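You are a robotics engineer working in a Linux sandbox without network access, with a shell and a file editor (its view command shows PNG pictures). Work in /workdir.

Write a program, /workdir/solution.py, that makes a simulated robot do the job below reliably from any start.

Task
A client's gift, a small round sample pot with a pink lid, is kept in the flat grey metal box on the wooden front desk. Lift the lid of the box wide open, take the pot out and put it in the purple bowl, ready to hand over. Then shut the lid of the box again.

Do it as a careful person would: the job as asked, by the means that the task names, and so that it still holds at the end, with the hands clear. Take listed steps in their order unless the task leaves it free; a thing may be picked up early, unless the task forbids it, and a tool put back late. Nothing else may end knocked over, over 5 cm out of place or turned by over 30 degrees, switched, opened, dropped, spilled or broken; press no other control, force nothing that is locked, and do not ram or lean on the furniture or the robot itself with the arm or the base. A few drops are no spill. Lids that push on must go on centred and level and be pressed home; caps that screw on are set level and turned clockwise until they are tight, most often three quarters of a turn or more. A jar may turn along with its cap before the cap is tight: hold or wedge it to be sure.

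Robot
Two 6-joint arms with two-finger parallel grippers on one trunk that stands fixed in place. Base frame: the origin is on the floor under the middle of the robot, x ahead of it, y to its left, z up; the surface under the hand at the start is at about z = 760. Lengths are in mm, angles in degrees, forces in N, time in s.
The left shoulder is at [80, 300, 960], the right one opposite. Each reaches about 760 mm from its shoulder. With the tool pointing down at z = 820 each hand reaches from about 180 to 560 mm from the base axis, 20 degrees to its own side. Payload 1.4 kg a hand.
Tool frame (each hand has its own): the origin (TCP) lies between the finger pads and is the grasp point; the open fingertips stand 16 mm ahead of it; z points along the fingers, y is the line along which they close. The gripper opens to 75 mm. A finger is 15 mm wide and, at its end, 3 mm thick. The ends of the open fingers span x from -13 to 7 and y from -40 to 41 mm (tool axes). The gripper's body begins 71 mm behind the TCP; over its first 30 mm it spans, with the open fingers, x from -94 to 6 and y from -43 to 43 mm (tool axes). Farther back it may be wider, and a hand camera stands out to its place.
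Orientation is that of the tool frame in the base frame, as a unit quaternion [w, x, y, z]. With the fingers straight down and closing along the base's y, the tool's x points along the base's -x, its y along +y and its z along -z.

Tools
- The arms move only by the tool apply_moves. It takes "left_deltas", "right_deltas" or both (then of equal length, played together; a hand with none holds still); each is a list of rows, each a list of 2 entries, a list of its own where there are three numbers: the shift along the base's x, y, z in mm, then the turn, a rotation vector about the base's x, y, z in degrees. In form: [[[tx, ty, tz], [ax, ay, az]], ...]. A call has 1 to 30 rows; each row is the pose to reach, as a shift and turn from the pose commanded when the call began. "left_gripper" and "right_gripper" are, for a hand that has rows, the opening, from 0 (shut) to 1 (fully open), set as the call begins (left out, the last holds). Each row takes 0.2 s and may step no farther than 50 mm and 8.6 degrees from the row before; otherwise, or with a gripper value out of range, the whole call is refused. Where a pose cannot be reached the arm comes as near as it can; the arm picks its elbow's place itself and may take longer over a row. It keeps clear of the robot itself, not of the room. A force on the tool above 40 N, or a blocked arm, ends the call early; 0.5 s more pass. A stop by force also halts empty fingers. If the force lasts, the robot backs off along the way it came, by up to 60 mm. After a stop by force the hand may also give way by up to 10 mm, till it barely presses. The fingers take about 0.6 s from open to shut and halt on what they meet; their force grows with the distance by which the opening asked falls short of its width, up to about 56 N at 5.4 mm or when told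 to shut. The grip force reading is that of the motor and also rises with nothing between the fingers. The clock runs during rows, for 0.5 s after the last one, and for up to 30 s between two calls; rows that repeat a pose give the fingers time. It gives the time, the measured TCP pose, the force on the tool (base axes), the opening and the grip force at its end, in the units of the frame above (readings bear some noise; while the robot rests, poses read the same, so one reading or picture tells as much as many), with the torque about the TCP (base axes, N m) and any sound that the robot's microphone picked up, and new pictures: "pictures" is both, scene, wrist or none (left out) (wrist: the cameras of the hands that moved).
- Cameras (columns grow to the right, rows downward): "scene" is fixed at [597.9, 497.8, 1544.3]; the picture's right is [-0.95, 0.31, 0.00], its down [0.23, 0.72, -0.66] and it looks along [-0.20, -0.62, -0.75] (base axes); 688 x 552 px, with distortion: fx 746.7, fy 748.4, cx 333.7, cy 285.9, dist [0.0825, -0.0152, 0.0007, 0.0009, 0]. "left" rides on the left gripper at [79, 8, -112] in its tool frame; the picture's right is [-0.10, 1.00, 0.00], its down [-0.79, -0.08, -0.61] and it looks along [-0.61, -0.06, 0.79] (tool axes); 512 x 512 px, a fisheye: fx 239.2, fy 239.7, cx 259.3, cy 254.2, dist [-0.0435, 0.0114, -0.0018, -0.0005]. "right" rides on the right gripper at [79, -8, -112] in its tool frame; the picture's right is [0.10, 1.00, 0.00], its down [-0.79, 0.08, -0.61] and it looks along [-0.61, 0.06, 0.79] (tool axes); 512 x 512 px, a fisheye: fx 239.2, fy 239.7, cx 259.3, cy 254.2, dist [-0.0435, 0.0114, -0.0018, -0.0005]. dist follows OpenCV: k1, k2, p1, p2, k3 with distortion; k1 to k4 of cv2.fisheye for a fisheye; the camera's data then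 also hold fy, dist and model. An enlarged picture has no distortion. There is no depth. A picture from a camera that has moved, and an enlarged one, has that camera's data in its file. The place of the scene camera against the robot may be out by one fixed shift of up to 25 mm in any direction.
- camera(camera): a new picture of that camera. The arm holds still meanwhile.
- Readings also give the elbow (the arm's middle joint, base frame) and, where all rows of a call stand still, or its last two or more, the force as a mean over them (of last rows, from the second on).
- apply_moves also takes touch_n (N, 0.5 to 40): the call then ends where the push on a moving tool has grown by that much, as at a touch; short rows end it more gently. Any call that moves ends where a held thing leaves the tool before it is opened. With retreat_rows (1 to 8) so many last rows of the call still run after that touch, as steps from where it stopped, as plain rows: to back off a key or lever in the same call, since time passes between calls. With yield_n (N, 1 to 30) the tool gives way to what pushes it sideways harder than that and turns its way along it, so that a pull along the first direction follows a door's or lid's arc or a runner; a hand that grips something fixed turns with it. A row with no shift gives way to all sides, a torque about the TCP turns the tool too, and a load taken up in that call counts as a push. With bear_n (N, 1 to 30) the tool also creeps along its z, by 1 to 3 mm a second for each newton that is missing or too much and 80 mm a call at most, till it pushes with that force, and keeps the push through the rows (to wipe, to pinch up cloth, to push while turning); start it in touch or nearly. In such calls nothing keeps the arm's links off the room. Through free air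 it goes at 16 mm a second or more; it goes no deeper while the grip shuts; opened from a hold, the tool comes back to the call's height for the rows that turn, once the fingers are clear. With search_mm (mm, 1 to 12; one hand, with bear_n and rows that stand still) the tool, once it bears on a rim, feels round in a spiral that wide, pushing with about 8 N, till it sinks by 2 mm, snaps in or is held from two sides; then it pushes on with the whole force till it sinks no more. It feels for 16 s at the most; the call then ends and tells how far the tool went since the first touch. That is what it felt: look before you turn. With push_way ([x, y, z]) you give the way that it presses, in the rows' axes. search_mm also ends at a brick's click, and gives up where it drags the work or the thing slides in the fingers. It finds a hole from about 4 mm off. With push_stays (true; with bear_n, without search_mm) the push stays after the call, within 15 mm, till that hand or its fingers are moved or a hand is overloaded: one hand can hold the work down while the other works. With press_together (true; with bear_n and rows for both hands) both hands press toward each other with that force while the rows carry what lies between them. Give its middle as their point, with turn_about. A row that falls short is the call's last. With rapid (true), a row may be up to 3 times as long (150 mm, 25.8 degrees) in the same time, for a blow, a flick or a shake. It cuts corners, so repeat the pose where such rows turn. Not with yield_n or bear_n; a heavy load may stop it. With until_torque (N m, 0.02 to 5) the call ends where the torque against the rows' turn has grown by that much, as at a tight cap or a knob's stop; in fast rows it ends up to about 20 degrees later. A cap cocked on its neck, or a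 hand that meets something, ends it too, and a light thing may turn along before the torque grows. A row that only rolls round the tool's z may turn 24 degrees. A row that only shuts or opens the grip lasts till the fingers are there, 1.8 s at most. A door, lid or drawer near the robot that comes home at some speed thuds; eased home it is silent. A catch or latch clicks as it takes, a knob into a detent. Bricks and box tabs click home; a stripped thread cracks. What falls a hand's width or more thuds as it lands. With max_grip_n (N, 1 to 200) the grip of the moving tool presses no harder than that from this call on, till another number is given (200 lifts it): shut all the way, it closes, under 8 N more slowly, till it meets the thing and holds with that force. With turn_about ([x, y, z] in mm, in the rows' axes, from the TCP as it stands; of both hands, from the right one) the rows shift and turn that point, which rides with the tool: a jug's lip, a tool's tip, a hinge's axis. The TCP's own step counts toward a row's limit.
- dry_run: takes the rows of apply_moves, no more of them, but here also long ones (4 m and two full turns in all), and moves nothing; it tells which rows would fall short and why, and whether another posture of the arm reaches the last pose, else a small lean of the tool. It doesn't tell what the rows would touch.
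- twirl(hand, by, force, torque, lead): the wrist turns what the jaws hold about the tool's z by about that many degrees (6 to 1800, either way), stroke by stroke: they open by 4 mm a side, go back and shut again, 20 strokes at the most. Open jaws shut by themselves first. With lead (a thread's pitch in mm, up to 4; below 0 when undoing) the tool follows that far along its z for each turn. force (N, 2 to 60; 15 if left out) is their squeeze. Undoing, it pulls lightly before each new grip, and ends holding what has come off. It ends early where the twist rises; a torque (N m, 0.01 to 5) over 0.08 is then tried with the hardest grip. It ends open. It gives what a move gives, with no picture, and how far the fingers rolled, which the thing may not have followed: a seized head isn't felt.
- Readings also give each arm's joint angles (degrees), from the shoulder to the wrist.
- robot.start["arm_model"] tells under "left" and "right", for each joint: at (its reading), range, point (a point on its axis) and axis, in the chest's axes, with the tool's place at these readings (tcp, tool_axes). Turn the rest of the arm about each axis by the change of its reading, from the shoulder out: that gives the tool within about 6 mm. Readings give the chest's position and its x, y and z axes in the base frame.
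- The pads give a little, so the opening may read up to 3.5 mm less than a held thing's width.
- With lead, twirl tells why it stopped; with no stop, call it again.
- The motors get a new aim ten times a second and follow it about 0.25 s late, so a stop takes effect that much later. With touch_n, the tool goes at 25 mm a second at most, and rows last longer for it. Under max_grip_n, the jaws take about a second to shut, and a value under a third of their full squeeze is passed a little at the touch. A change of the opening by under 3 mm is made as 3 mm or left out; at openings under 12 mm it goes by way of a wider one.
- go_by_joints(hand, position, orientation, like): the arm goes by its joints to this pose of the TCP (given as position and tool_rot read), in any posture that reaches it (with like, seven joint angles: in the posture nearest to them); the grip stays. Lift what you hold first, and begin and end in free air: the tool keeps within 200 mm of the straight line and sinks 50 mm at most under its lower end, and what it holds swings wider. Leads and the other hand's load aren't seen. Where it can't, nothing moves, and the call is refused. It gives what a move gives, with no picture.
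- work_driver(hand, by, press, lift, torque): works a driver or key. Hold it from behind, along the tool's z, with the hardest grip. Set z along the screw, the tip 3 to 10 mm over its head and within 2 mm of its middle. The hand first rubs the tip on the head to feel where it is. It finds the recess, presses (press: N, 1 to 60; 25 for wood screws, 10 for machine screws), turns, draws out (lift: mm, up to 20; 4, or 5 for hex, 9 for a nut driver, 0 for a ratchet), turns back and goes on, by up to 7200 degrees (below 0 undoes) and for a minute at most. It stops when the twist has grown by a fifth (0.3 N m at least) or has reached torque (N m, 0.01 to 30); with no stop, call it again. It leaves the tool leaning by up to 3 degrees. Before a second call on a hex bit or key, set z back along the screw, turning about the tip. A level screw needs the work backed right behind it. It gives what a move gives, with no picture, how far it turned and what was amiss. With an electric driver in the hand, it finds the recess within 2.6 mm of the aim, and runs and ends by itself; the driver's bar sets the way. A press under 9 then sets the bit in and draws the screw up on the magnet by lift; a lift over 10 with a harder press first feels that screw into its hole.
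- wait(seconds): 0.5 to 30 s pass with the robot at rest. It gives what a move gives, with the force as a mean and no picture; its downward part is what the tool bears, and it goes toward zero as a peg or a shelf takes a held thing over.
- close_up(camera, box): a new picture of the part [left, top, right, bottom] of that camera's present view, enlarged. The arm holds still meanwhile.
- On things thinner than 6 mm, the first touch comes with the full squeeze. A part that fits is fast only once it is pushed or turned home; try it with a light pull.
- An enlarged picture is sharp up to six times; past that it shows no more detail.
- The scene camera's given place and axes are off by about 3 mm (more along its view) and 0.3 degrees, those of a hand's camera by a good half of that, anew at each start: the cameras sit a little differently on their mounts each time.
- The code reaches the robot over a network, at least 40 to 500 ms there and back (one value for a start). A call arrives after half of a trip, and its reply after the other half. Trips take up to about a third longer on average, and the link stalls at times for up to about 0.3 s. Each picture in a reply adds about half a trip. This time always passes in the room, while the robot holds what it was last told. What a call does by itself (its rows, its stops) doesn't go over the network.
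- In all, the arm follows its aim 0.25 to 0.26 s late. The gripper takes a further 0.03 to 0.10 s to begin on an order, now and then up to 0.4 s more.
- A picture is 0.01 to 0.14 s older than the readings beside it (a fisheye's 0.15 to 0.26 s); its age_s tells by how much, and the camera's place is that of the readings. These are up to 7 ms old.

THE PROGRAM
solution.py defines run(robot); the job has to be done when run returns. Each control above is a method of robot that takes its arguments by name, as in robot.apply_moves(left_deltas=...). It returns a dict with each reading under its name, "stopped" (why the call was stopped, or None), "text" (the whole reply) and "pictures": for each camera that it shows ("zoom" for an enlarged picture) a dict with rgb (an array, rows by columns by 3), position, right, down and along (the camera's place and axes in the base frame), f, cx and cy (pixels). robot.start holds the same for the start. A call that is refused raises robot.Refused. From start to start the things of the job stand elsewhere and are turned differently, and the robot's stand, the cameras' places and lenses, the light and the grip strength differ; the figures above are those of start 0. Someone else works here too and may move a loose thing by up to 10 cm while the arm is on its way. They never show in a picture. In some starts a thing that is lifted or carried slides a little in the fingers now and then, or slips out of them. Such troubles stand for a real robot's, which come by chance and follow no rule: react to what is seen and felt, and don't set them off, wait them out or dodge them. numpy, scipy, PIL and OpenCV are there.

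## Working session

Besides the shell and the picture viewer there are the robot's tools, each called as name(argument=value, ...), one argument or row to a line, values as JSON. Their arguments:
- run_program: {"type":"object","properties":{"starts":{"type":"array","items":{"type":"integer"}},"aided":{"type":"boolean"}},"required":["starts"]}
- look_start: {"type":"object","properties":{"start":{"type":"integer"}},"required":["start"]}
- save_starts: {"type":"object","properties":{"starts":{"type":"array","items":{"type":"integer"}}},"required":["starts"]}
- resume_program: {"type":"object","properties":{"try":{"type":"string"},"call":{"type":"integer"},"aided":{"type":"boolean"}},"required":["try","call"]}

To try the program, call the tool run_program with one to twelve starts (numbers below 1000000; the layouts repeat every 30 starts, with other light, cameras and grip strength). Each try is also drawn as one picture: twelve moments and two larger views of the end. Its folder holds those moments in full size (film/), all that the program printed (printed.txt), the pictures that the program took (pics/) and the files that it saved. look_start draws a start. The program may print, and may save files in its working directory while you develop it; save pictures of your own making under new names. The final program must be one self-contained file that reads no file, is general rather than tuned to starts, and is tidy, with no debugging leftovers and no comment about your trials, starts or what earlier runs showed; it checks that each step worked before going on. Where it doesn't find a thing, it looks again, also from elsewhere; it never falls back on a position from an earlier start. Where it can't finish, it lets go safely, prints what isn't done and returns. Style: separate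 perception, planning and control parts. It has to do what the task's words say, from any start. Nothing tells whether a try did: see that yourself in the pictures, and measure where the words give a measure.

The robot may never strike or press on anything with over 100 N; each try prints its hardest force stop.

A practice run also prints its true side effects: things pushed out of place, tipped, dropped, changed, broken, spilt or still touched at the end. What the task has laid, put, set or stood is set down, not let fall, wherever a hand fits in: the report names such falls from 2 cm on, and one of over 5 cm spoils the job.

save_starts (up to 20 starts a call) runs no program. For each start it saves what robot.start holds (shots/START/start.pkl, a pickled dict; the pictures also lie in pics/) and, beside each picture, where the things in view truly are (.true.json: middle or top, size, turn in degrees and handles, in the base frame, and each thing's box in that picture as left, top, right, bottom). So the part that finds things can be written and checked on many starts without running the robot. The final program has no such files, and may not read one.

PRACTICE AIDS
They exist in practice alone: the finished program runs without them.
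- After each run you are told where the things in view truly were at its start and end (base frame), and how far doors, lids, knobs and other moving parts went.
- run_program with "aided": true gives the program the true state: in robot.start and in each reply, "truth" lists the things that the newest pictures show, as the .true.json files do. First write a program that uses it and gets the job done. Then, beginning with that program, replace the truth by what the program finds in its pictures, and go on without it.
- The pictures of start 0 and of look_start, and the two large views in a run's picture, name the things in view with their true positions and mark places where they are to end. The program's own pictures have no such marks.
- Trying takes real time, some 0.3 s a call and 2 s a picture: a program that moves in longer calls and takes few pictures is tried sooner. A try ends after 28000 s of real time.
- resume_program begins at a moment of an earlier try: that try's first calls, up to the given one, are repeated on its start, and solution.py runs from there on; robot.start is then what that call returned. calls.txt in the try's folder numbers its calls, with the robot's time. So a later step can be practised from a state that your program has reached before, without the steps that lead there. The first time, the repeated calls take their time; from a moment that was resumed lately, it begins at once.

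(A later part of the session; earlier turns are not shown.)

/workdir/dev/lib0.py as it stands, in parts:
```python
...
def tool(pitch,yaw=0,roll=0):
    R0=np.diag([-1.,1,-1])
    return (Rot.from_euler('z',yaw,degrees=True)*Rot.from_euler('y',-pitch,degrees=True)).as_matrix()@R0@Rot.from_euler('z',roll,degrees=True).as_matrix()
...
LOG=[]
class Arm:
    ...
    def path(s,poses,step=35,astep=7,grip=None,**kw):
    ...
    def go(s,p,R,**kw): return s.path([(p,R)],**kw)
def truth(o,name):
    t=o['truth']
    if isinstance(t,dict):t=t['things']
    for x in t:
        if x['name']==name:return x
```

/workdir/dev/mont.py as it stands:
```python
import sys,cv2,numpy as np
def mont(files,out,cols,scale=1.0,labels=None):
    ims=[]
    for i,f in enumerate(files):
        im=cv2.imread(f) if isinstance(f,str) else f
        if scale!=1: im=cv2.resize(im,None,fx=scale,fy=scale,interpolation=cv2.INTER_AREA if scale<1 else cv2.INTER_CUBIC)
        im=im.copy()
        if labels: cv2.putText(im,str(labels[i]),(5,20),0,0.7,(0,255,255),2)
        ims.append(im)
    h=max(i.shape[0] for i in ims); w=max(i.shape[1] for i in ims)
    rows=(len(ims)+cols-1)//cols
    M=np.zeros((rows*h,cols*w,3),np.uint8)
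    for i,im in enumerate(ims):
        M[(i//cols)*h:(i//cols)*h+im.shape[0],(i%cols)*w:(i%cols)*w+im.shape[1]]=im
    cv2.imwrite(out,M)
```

View /workdir/dev/m1.png

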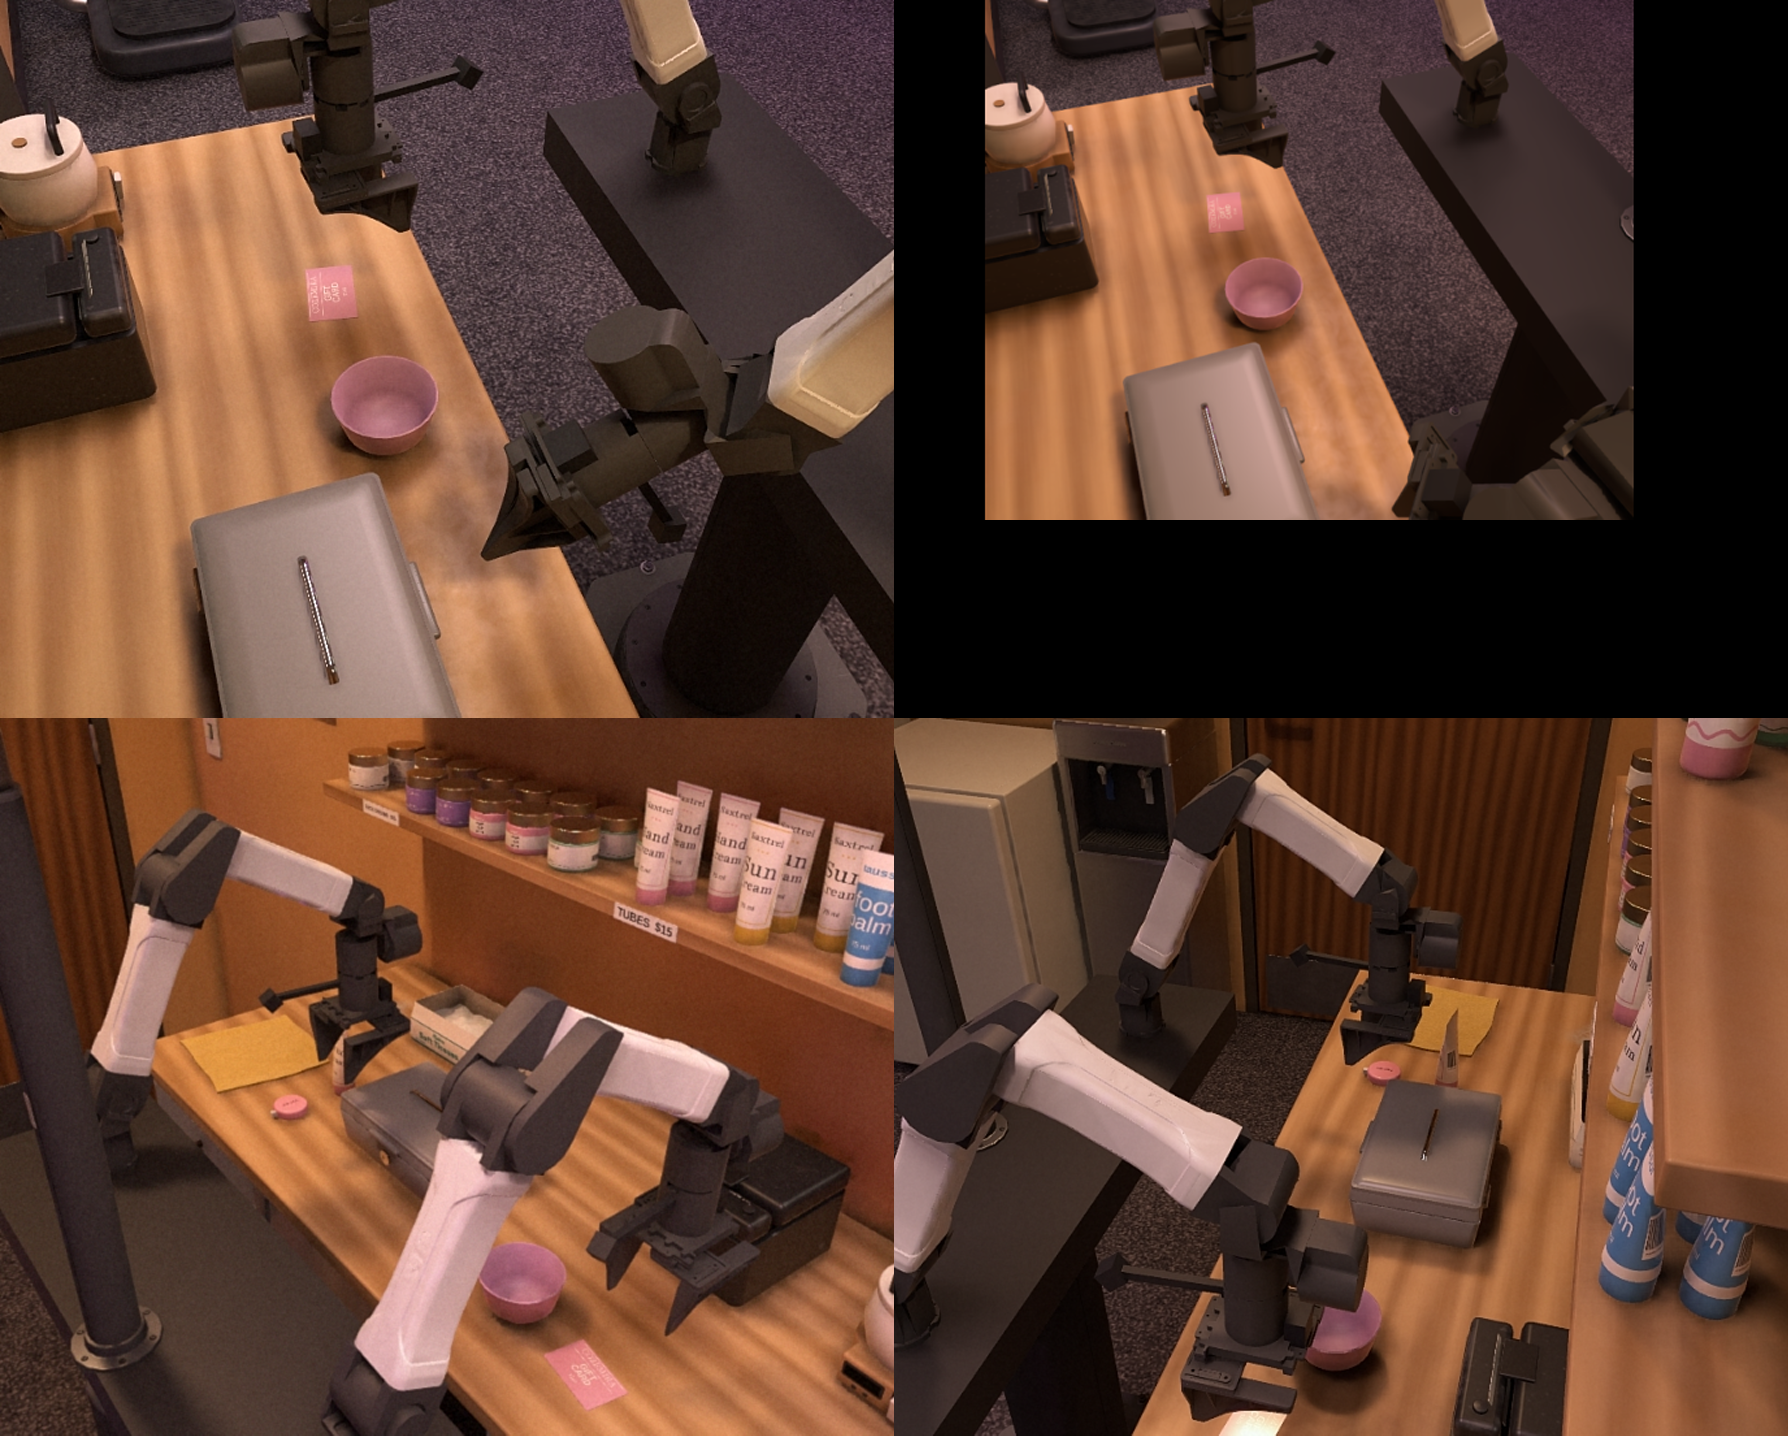

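```bash
cd /workdir; cat > dev/e2.py <<'E'
def run(robot):
    lid=truth(robot.start,'cash box lid');H=np.array(lid['handles'][0]);C=np.array(lid['pivot'])
    L=Arm(robot,'left');Rr=Arm(robot,'right')
    def ang(o):
        t=truth(o,'cash box lid');print('   LID',t and t['now'])
    Rr.go([400,-300,950],tool(0))
    Rr.go([H[0]+10,-100,900],tool(50,80),pictures='wrist')
    L.go([380,300,980],tool(0))
    Rt=tool(70,-15,-90);tip=np.array([0,37.5,16])
    def at(P,R=Rt): return (np.array(P)-R@tip,R)
    y=H[1]+22
    L.path([at([H[0]-60,y,900])])
    L.path([at([H[0]-20,y,812])],pictures='both')
    robot.camera(camera='right')
    robot.close_up(camera='right',box=[160,110,360,310])
    robot.close_up(camera='left',box=[200,130,400,330])
    o=L.path([at([H[0]+16,y,808])],touch_n=6,pictures='both')
    print('tip',L.p+L.R@tip)
    robot.close_up(camera='right',box=[200,150,320,270])
    robot.close_up(camera='left',box=[260,160,380,280])
    pickle.dump(LOG,open('log.pkl','wb'))
E
cat dev/lib0.py dev/e2.py > solution.py
cat > dev/show.py <<'E'
import sys,glob,os
sys.path.insert(0,'/workdir/dev')
from mont import *
run=sorted(glob.glob('/workdir/runs/%03d_*'%int(sys.argv[1])))[0]
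pat=sys.argv[2].split(',');cols=int(sys.argv[3]);sc=float(sys.argv[4])
f=sorted(set(x for p in pat for x in glob.glob(run+'/pics/'+p+'.png')))
if len(sys.argv)>5: f=f[int(sys.argv[5]):]
if len(sys.argv)>6: f=f[:int(sys.argv[6])]
mont(f,'/workdir/dev/m1.png',cols,sc,[os.path.basename(x)[:-4] for x in f]);print(len(f))
E
```

```text
(no output)
```

run_program(
  starts=[0],
  aided=true,
)

```text
start 0: the program ran to its end; ended at 13 s after 11 calls; force stops 0; side effects: cash box lid is still touched; sample pot does not stay where it was left; picture: runs/003_start0/film.png
truly, at the start (base frame, mm): cash box lid middle [578.0, 121.0, 836.0], turned to -0.0 degrees (shut 0.0, open 105.0); mask bowl middle [464.0, -100.0, 788.0], turned -77.0 degrees; gift card middle [470.0, -310.0, 760.0], turned -100.0 degrees; body tape measure middle [466.0, 350.0, 768.0], turned -180.0 degrees; tube of hand cream middle [570.0, 350.0, 825.0], turned -100.0 degrees; cash box middle [580.0, 121.0, 786.0], turned -90.0 degrees; receipt printer feed button middle [699.0, -325.0, 891.0], slid to -0.0 (shut 0.0, open 2.0); dust cloth middle [512.0, 548.0, 763.0], its own corners [[422.0, 660.0, 763.0], [399.0, 464.0, 764.0], [596.0, 440.0, 764.0], [619.0, 636.0, 764.0]], 100% lying open; card reader middle [584.0, 88.0, 804.0], turned 180.0 degrees; front desk right top drawer middle [540.0, -450.0, 621.0], slid to 0.0 (shut 0.0, open 343.0); front desk left top drawer middle [540.0, 490.0, 621.0], slid to 0.0 (shut 0.0, open 343.0); receipt printer middle [770.0, -280.0, 824.0], turned -90.0 degrees; aroma diffuser power switch middle [675.0, -546.0, 786.0], turned to -7.0 degrees (shut -7.0, open 7.0); receipt printer paper lid middle [795.0, -280.0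, 879.0], turned to -0.0 degrees (shut 0.0, open 95.0); aroma diffuser lid middle [753.0, -520.0, 879.0], turned to -0.0 degrees (shut 0.0, open 100.0); aroma diffuser middle [746.0, -520.0, 815.0], turned -90.0 degrees
truly, at the end (base frame, mm): cash box lid middle [578.0, 121.0, 836.0], turned to -0.0 degrees (shut 0.0, open 105.0); mask bowl middle [464.0, -100.0, 788.0], turned -77.0 degrees; cash box middle [580.0, 121.0, 786.0], turned -90.0 degrees; card reader middle [584.0, 88.0, 804.0], turned 180.0 degrees; jar of sugar scrub middle [592.0, 205.0, 790.0], turned -178.0 degrees; tube of hand cream middle [570.0, 350.0, 825.0], turned -100.0 degrees; body tape measure middle [466.0, 350.0, 768.0], turned -180.0 degrees; gift card middle [470.0, -310.0, 760.0], turned -100.0 degrees; receipt printer feed button middle [699.0, -325.0, 891.0], slid to -0.0 (shut 0.0, open 2.0); receipt printer middle [770.0, -280.0, 824.0], turned -90.0 degrees; receipt printer paper lid middle [795.0, -280.0, 879.0], turned to -0.0 degrees (shut 0.0, open 95.0); tissue box middle [820.0, 320.0, 796.0], turned -88.0 degrees; tube of hand cream middle [783.0, -55.0, 1225.0], turned -94.0 degrees; dust cloth middle [512.0, 548.0, 763.0], its own corners [[422.0, 660.0, 763.0], [399.0, 464.0, 764.0], [596.0, 440.0, 764.0], [619.0, 636.0, 764.0]], 100% lying open; tube of sun cream middle [782.0, -206.0, 1225.0], turned -92.0 degrees; jar of clay mask middle [797.0, 97.0, 1185.0], turned -103.0 degrees
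truly, parts that move: cash box lid turns from 0 (shut) to 105 (open) degrees: -0 at the start, -0 to -0 on the way, -0 at the end; receipt printer feed button slides from 0 (shut) to 2 (open) mm: -0 at the start, -0 to -0 on the way, -0 at the end; front desk right top drawer slides from 0 (shut) to 343 (open) mm: 0 at the start, 0 to 0 on the way, 0 at the end; front desk left top drawer slides from 0 (shut) to 343 (open) mm: 0 at the start, 0 to 0 on the way, 0 at the end; aroma diffuser power switch turns from -7 (shut) to 7 (open) degrees: -7 at the start, -7 to -7 on the way, -7 at the end; receipt printer paper lid turns from 0 (shut) to 95 (open) degrees: -0 at the start, -0 to -0 on the way, -0 at the end; aroma diffuser lid turns from 0 (shut) to 100 (open) degrees: -0 at the start, -0 to -0 on the way, -0 at the end
right t 1.0 cmd [ 400. -300.  950.] err [ 0.3 -1.8 -5.6] rot [-0.3  0.9  0.1] F [5.3, -0.6, -1.8] gap 75.0 None
right t 4.4 cmd [ 503. -100.  900.] err [-4.5 -3.   1.5] rot [-0.3  0.2 -0.6] F [-7.8, -1.6, -0.2] gap 75.0 None
left t 5.6 cmd [380. 300. 980.] err [-0.4  1.5 -5.2] rot [ 0.3  0.8 -0.3] F [3.2, -0.8, -1.4] gap 75.0 None
left t 9.2 cmd [430.9 143.6 940.7] err [1.  1.5 2.8] rot [ 0.4  0.1 -0.1] F [-0.4, 1.8, 0.9] gap 75.0 None
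left t 10.4 cmd [470.9 143.6 852.7] err [-2.  -3.4  0.8] rot [0.2 0.6 0.3] F [-2.4, -0.1, 3.8] gap 75.0 None
left t 13.1 cmd [506.9 143.6 848.7] err [-5.1 -2.7  5.6] rot [-0.5 -0.5 -0.2] F [-0.5, 0.5, 0.6] gap 75.0 stopped in row 2 (left hand): the force on the tool changed by as much as was asked; the commanded pose now lies on the row's line, as far along as the tool got
clock: 13.1
left_position: [501.8, 140.9, 854.3]
left_tool_rot: [0.349, -0.497, 0.647, -0.46]
left_wrist_force: [-0.5, 0.5, 0.6]
left_wrist_torque: [0.01, 0.0, 0.01]
left_finger_gap: 75.0
left_gripper_force: 0.1
left_joint angles: [14.0, 35.1, 0.0, 142.6, -68.3, 88.9, 89.9]
left_elbow: [227.1, 257.9, 1175.9]
right_position: [498.9, -103.3, 901.9]
right_tool_rot: [0.322, -0.578, 0.7, 0.269]
right_wrist_force: [-0.4, -0.9, -0.3]
right_wrist_torque: [0.0, 0.0, -0.04]
right_finger_gap: 75.0
right_gripper_force: 0.0
right_joint angles: [13.4, 32.0, 0.0, 88.8, 33.7, 45.9, -55.3]
right_elbow: [215.8, -263.0, 1184.0]
left joints allow a turn about the tool's z of: [210.0, -20.0]
chest position: [-0.1, -0.1, 960.1]
chest axes: [[1.0, 0.0, 0.0], [0.0, 1.0, 0.0], [0.0, 0.0, 1.0]]
stopped in row 2 (left hand): the force on the tool changed by as much as was asked; the commanded pose now lies on the row's line, as far along as the tool got
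tip [504.3 140.  813.6]
```

```bash
cd /workdir; python3 dev/show.py 3 '*left,*right,*zoom' 3 1.25 2
```

```text
8
```

View /workdir/dev/m1.png

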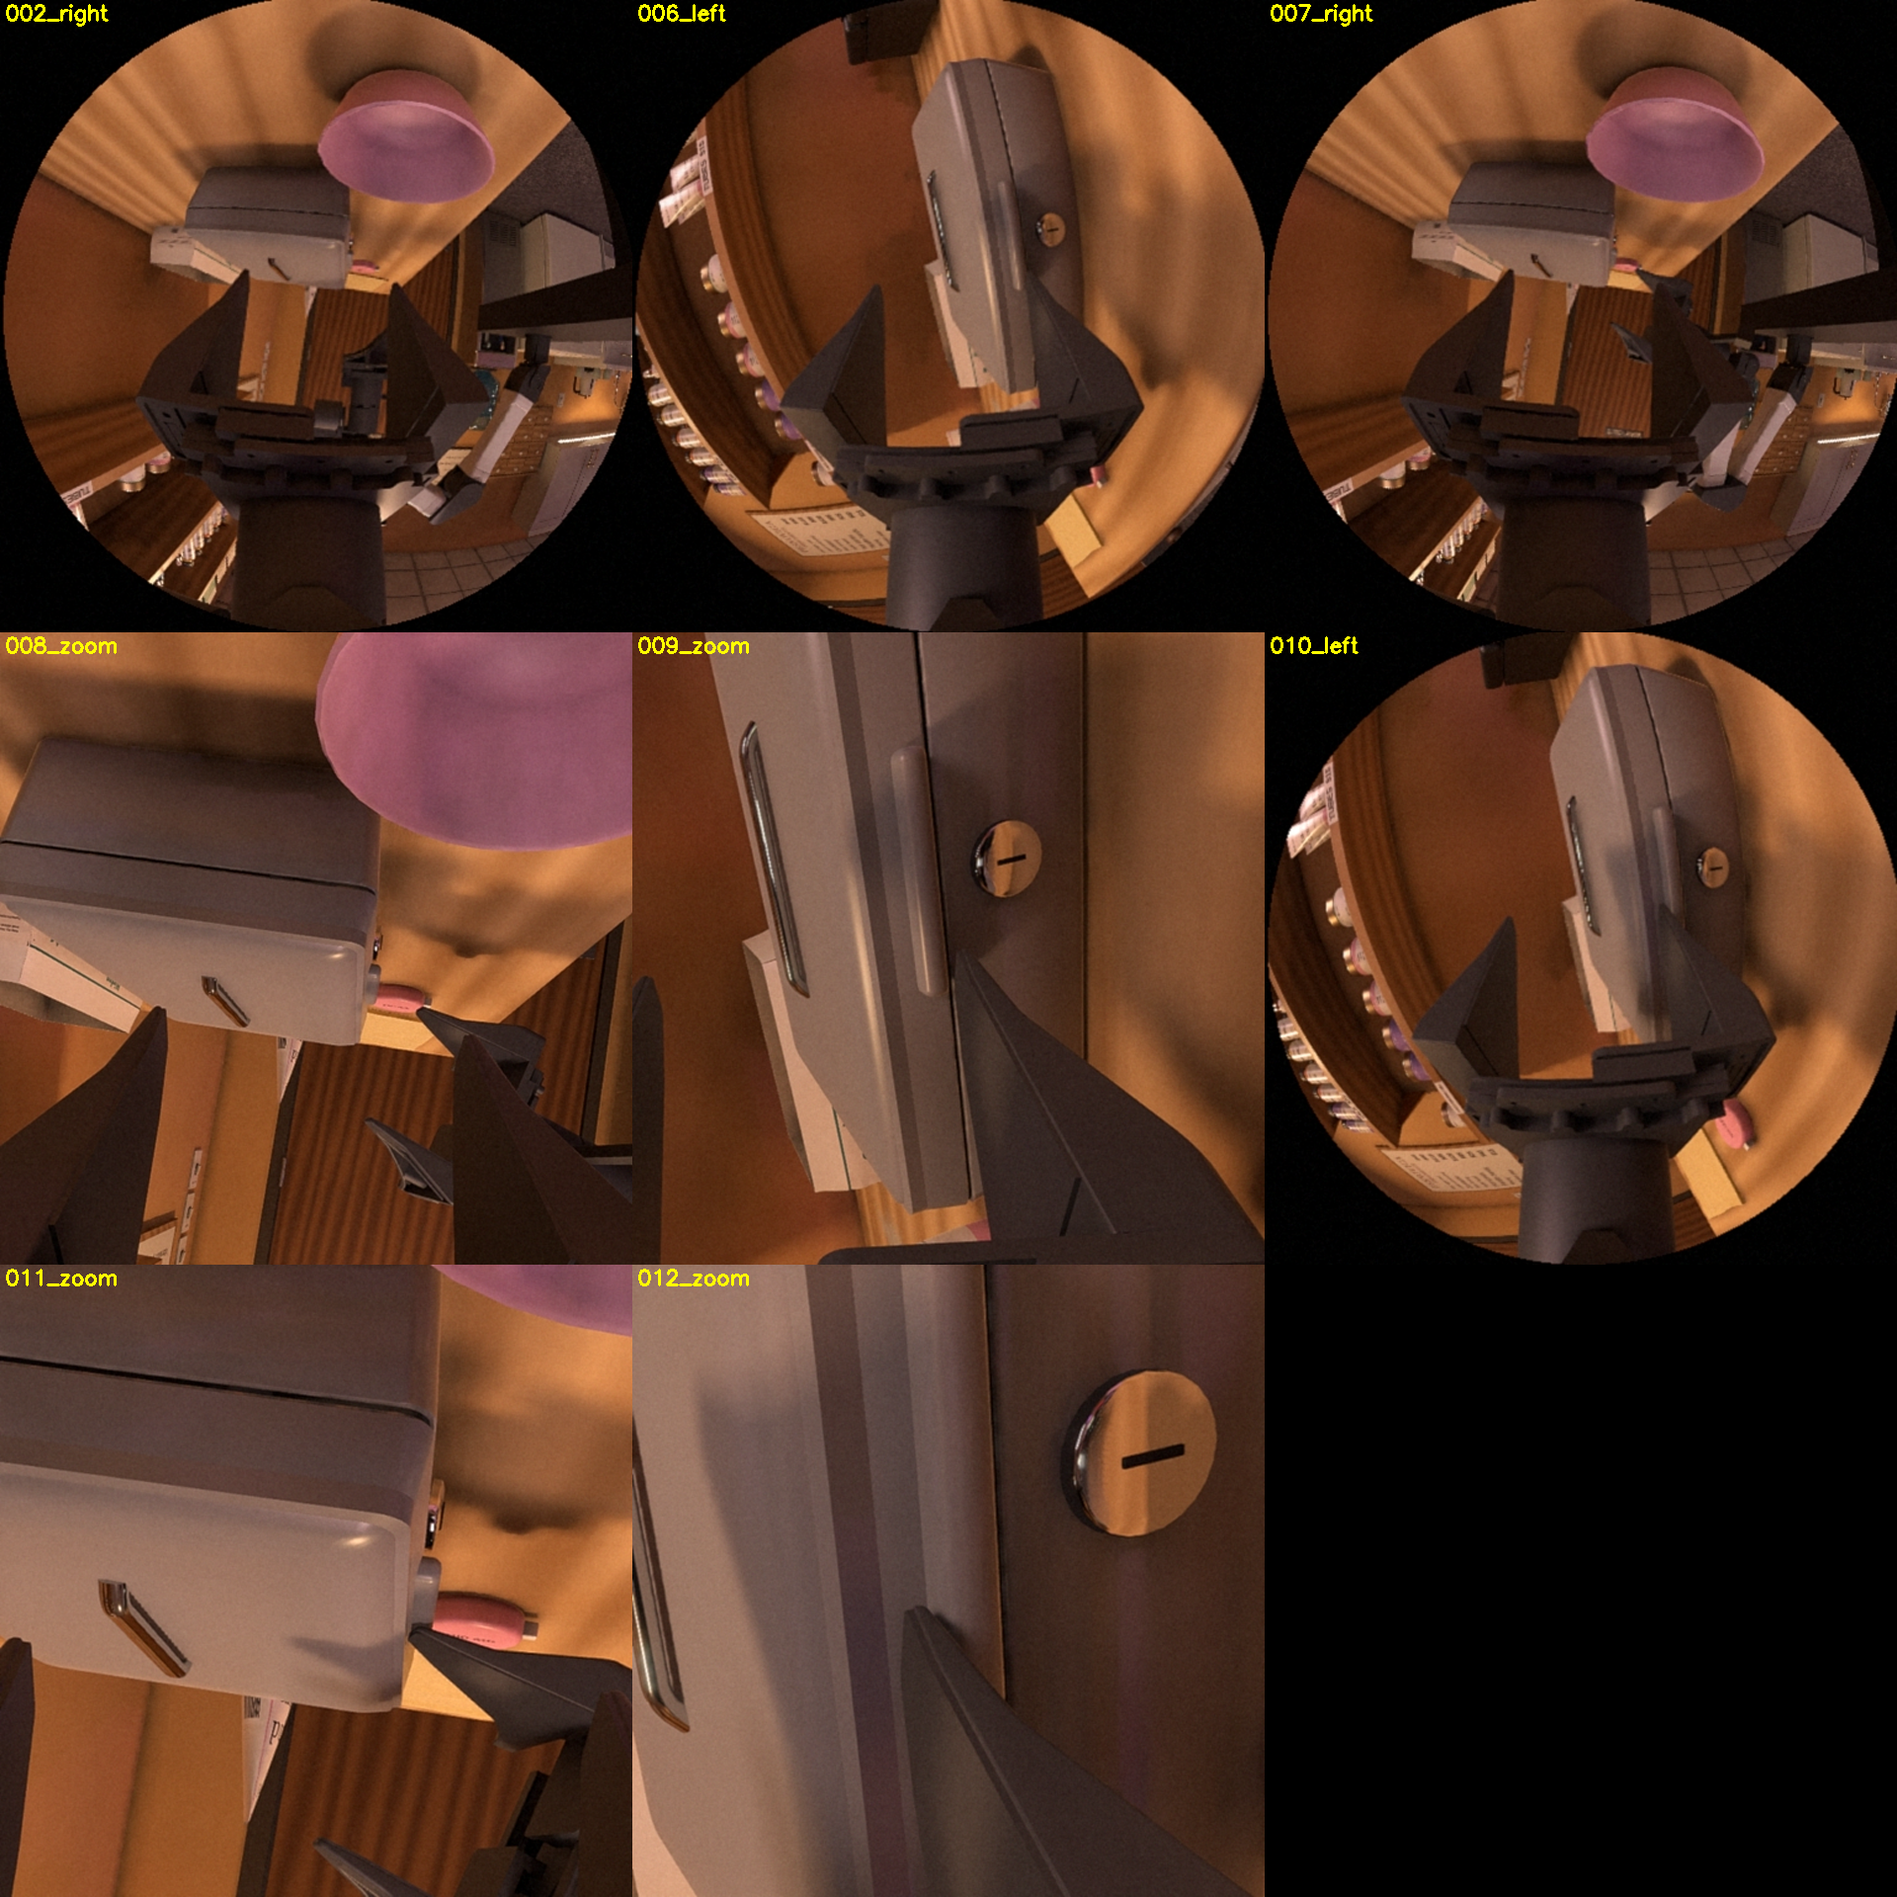

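```bash
cd /workdir; cat runs/003_start0/calls.txt; cat > dev/e3.py <<'E'
def run(robot):
    H=np.array([493.,121,820]);C=np.array([666.,121,814])
    L=Arm(robot,'left')
    def ang(o):
        t=truth(o,'cash box lid');print('   LID',t and t['now'],'tip',L.p+L.R@tip)
    Rt=tool(70,-15,-90);tip=np.array([0,37.5,16])
    def at(P,R=Rt): return (np.array(P)-R@tip,R)
    y=H[1]+22
    L.path([at([H[0]-20,y,792])])
    o=L.path([at([H[0]+18,y,792])],touch_n=6,pictures='wrist');ang(o)
    robot.close_up(camera='left',box=[260,160,380,280])
    P=L.p+L.R@tip
    off=np.array([P[0]-502,0,-13])
    def arc(th,r,R=Rt):
        t=np.radians(th);return at(np.array([C[0]-r*np.cos(t),y,C[2]+r*np.sin(t)])+off,R)
    for th in (0,3,6,10,15,20):
        o=L.path([arc(th,163)],step=5,pictures='wrist');ang(o)
    o=L.path([arc(20,145)],step=5,pictures='wrist');ang(o)
    o=L.path([arc(30,145),arc(40,145)],step=10,pictures='both');ang(o)
    o=L.path([arc(34,145)],step=5,pictures='both');ang(o)
    o=robot.wait(seconds=2);o=robot.camera(camera='right');ang(o)
    o=L.path([arc(t,145) for t in (40,50,60)],step=10,pictures='both');ang(o)
    o=L.path([arc(t,145,tool(80,-15,-90)) for t in (70,75)],step=10,pictures='both');ang(o)
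    for t in (80,85,90,95,100):
        o=L.path([arc(t,145,tool(80,-15,-90))],step=10,pictures='both');ang(o)
    pickle.dump(LOG,open('log.pkl','wb'))
E
cat dev/lib0.py dev/e3.py > solution.py
```

```text
1 1.0 s apply_moves
2 4.4 s apply_moves
3 5.6 s apply_moves
4 9.2 s apply_moves
5 10.4 s apply_moves
6 10.5 s camera
7 10.6 s close_up
8 10.7 s close_up
9 13.1 s apply_moves
10 13.3 s close_up
11 13.4 s close_up
```

resume_program(
  try="003_start0",
  call=6,
  aided=true,
)

```text
start 0: the program ran to its end; ended at 37 s after 21 calls; force stops 0; side effects: none; picture: runs/004_start0/film.png
truly, at the start (base frame, mm): cash box lid middle [578.0, 121.0, 836.0], turned to -0.0 degrees (shut 0.0, open 105.0); mask bowl middle [464.0, -100.0, 788.0], turned -77.0 degrees; gift card middle [470.0, -310.0, 760.0], turned -100.0 degrees; body tape measure middle [466.0, 350.0, 768.0], turned -180.0 degrees; tube of hand cream middle [570.0, 350.0, 825.0], turned -100.0 degrees; cash box middle [580.0, 121.0, 786.0], turned -90.0 degrees; receipt printer feed button middle [699.0, -325.0, 891.0], slid to -0.0 (shut 0.0, open 2.0); dust cloth middle [512.0, 548.0, 763.0], its own corners [[422.0, 660.0, 763.0], [399.0, 464.0, 764.0], [596.0, 440.0, 764.0], [619.0, 636.0, 764.0]], 100% lying open; card reader middle [584.0, 88.0, 804.0], turned 180.0 degrees; front desk right top drawer middle [540.0, -450.0, 621.0], slid to 0.0 (shut 0.0, open 343.0); front desk left top drawer middle [540.0, 490.0, 621.0], slid to 0.0 (shut 0.0, open 343.0); receipt printer middle [770.0, -280.0, 824.0], turned -90.0 degrees; aroma diffuser power switch middle [675.0, -546.0, 786.0], turned to -7.0 degrees (shut -7.0, open 7.0); receipt printer paper lid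 middle [795.0, -280.0, 879.0], turned to -0.0 degrees (shut 0.0, open 95.0); aroma diffuser lid middle [753.0, -520.0, 879.0], turned to -0.0 degrees (shut 0.0, open 100.0); aroma diffuser middle [746.0, -520.0, 815.0], turned -90.0 degrees
truly, at the end (base frame, mm): cash box lid middle [578.0, 121.0, 836.0], turned to -0.0 degrees (shut 0.0, open 105.0); mask bowl middle [464.0, -100.0, 788.0], turned -77.0 degrees; card reader middle [584.0, 88.0, 803.0], turned 180.0 degrees; jar of sugar scrub middle [797.0, 186.0, 1185.0], turned -78.0 degrees; jar of clay mask middle [797.0, 97.0, 1185.0], turned -103.0 degrees; jar of sugar scrub middle [592.0, 205.0, 790.0], turned -177.0 degrees; cash box middle [580.0, 121.0, 786.0], turned -90.0 degrees; lid of the jar of sugar scrub middle [797.0, 186.0, 1208.0], turned -78.0 degrees; lid of the jar of clay mask middle [797.0, 97.0, 1208.0], turned -103.0 degrees; gift card middle [470.0, -310.0, 760.0], turned -100.0 degrees; jar of sugar scrub middle [798.0, 267.0, 1185.0], turned -74.0 degrees; lid of the jar of sugar scrub middle [798.0, 267.0, 1208.0], turned -74.0 degrees; tube of hand cream middle [570.0, 350.0, 825.0], turned -100.0 degrees; receipt printer feed button middle [699.0, -325.0, 891.0], slid to -0.0 (shut 0.0, open 2.0); tube of hand cream middle [783.0, -55.0, 1225.0], turned -94.0 degrees; lid of the jar of night cream middle [796.0, 348.0, 1208.0], turned -75.0 degrees
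truly, parts that move: cash box lid turns from 0 (shut) to 105 (open) degrees: -0 at the start, -0 to -0 on the way, -0 at the end; receipt printer feed button slides from 0 (shut) to 2 (open) mm: -0 at the start, -0 to -0 on the way, -0 at the end; front desk right top drawer slides from 0 (shut) to 343 (open) mm: 0 at the start, 0 to 0 on the way, 0 at the end; front desk left top drawer slides from 0 (shut) to 343 (open) mm: 0 at the start, 0 to 0 on the way, 0 at the end; aroma diffuser power switch turns from -7 (shut) to 7 (open) degrees: -7 at the start, -7 to -7 on the way, -7 at the end; receipt printer paper lid turns from 0 (shut) to 95 (open) degrees: -0 at the start, -0 to -0 on the way, -0 at the end; aroma diffuser lid turns from 0 (shut) to 100 (open) degrees: -0 at the start, -0 to -0 on the way, -0 at the end
commanded pose now lies on the row's line, as far along as the tool got
   LID -0.0 tip [501.4 144.  793.9]
left t 14.6 cmd [500.3 143.6 841.7] err [-1.   0.7 -5. ] rot [-0.   0.4  0.1] F [0.7, 1.5, -4.5] gap 75.0 None
   LID -0.0 tip [501.1 143.7 796. ]
left t 15.7 cmd [500.5 143.6 850.2] err [-2.6  1.1 -9.6] rot [0.3 1.2 0.1] F [2.7, 0.0, -7.5] gap 75.0 None
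   LID -0.0 tip [499.2 144.3 799.9]
left t 16.7 cmd [501.2 143.6 858.7] err [ -5.1   1.9 -16.8] rot [0.7 2.7 0.1] F [2.2, -0.1, -6.2] gap 75.0 None
   LID -0.0 tip [496.3 145.4 801.1]
left t 17.9 cmd [502.7 143.6 870. ] err [ -5.5  -0.7 -11. ] rot [ 0.3  1.9 -0.4] F [-0.1, 0.2, -5.4] gap 75.0 None
   LID -0.0 tip [498.  142.5 818.2]
left t 19.1 cmd [505.8 143.6 883.9] err [-1.8 -0.2 -3.9] rot [-0.1  0.2 -0.2] F [0.7, -0.4, -5.8] gap 75.0 None
   LID -0.0 tip [506.  142.8 839.3]
left t 20.3 cmd [510.1 143.6 897.5] err [-1.9 -0.7 -4.3] rot [-0.1  0.2 -0.2] F [2.4, -0.9, -4.8] gap 75.0 None
   LID -0.0 tip [510.2 142.3 852.5]
left t 21.7 cmd [527.  143.6 891.3] err [-0.2 -0.2  3. ] rot [-0.3 -0.6  0.4] F [-2.9, 0.1, 1.7] gap 75.0 None
   LID -0.0 tip [529.4 142.7 853.6]
left t 23.6 cmd [552.2 143.6 934.9] err [-1.1  0.4 -5. ] rot [-0.1  0.4  0.4] F [0.6, -0.4, -3.2] gap 75.0 None
   LID -0.0 tip [553.  143.3 889.2]
left t 25.0 cmd [543.1 143.6 922.8] err [2.2 0.2 4.3] rot [-0.3 -0.3  0.3] F [0.2, -0.3, 2.1] gap 75.0 None
   LID -0.0 tip [547.7 143.  886.4]
   LID -0.0 tip [547.7 143.  886.4]
left t 30.0 cmd [590.8 143.6 967.3] err [-0.4 -0.8  4.2] rot [-0.3 -1.   0.4] F [-5.4, 0.0, 0.2] gap 75.0 None
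   LID -0.0 tip [593.2 142.  930.8]
left t 31.4 cmd [618.9 145.4 980.8] err [-1.4 -0.5  3.1] rot [-0.  -0.7  0.2] F [-3.9, -0.5, -0.8] gap 75.0 None
   LID -0.0 tip [627.  142.5 944.3]
left t 32.5 cmd [631.3 145.4 983.5] err [-1.1  0.8  4.1] rot [-0.  -0.9  0.2] F [-4.6, 0.7, 1.3] gap 75.0 None
   LID -0.0 tip [639.7 143.8 948. ]
left t 33.6 cmd [643.8 145.4 985.2] err [-2.3 -0.7  4.8] rot [-0.  -0.9  0.2] F [-5.6, 0.5, 1.1] gap 75.0 None
   LID -0.0 tip [651.  142.3 950.4]
left t 34.6 cmd [656.5 145.4 985.7] err [-1.1 -1.   5.4] rot [-0.  -0.9  0.2] F [-4.7, 0.2, 0.7] gap 75.0 None
   LID -0.0 tip [664.9 142.  951.5]
left t 35.7 cmd [669.1 145.4 985.2] err [-1.5 -1.7  5.3] rot [-0.1 -0.8  0.2] F [-6.0, 0.3, 0.3] gap 75.0 None
   LID -0.0 tip [677.1 141.3 950.9]
left t 36.8 cmd [681.6 145.4 983.5] err [-1.6 -0.3  6.2] rot [-0.1 -0.8  0.2] F [-5.4, 0.8, 1.0] gap 75.0 None
   LID -0.0 tip [689.5 142.7 950.1]
```

```bash
cd /workdir; head -40 runs/004_start0/printed.txt | cut -c1-200 | grep -v '^right_\|^chest'; python3 dev/show.py 4 '*left,*zoom' 3 1.25 0 9
```

```text
left t 11.3 cmd [470.9 143.6 832.7] err [-0.3  0.7 -0.9] rot [-0.   0.2  0.1] F [-2.4, 0.3, 4.0] gap 75.0 None
left t 13.5 cmd [508.9 143.6 832.7] err [-10.    1.4   1.9] rot [-0.6 -0.5 -0.4] F [-0.2, -0.2, -0.2] gap 75.0 stopped in row 2 (left hand): the force on the tool changed by as much as was asked; the 
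clock: 13.5
left_position: [498.9, 145.0, 834.6]
left_tool_rot: [0.348, -0.496, 0.648, -0.462]
left_wrist_force: [-0.2, -0.2, -0.2]
left_wrist_torque: [0.01, 0.02, -0.02]
left_finger_gap: 75.0
left_gripper_force: 0.0
left_joint angles: [13.3, 40.2, 0.0, 142.7, -73.7, 87.8, 89.7]
left_elbow: [244.8, 256.1, 1162.0]
left joints allow a turn about the tool's z of: [210.0, -20.0]
stopped in row 2 (left hand): the force on the tool changed by as much as was asked; the commanded pose now lies on the row's line, as far along as the tool got
   LID -0.0 tip [501.4 144.  793.9]
left t 14.6 cmd [500.3 143.6 841.7] err [-1.   0.7 -5. ] rot [-0.   0.4  0.1] F [0.7, 1.5, -4.5] gap 75.0 None
   LID -0.0 tip [501.1 143.7 796. ]
left t 15.7 cmd [500.5 143.6 850.2] err [-2.6  1.1 -9.6] rot [0.3 1.2 0.1] F [2.7, 0.0, -7.5] gap 75.0 None
   LID -0.0 tip [499.2 144.3 799.9]
left t 16.7 cmd [501.2 143.6 858.7] err [ -5.1   1.9 -16.8] rot [0.7 2.7 0.1] F [2.2, -0.1, -6.2] gap 75.0 None
   LID -0.0 tip [496.3 145.4 801.1]
left t 17.9 cmd [502.7 143.6 870. ] err [ -5.5  -0.7 -11. ] rot [ 0.3  1.9 -0.4] F [-0.1, 0.2, -5.4] gap 75.0 None
   LID -0.0 tip [498.  142.5 818.2]
left t 19.1 cmd [505.8 143.6 883.9] err [-1.8 -0.2 -3.9] rot [-0.1  0.2 -0.2] F [0.7, -0.4, -5.8] gap 75.0 None
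   LID -0.0 tip [506.  142.8 839.3]
left t 20.3 cmd [510.1 143.6 897.5] err [-1.9 -0.7 -4.3] rot [-0.1  0.2 -0.2] F [2.4, -0.9, -4.8] gap 75.0 None
   LID -0.0 tip [510.2 142.3 852.5]
left t 21.7 cmd [527.  143.6 891.3] err [-0.2 -0.2  3. ] rot [-0.3 -0.6  0.4] F [-2.9, 0.1, 1.7] gap 75.0 None
   LID -0.0 tip [529.4 142.7 853.6]
left t 23.6 cmd [552.2 143.6 934.9] err [-1.1  0.4 -5. ] rot [-0.1  0.4  0.4] F [0.6, -0.4, -3.2] gap 75.0 None
   LID -0.0 tip [553.  143.3 889.2]
9
```

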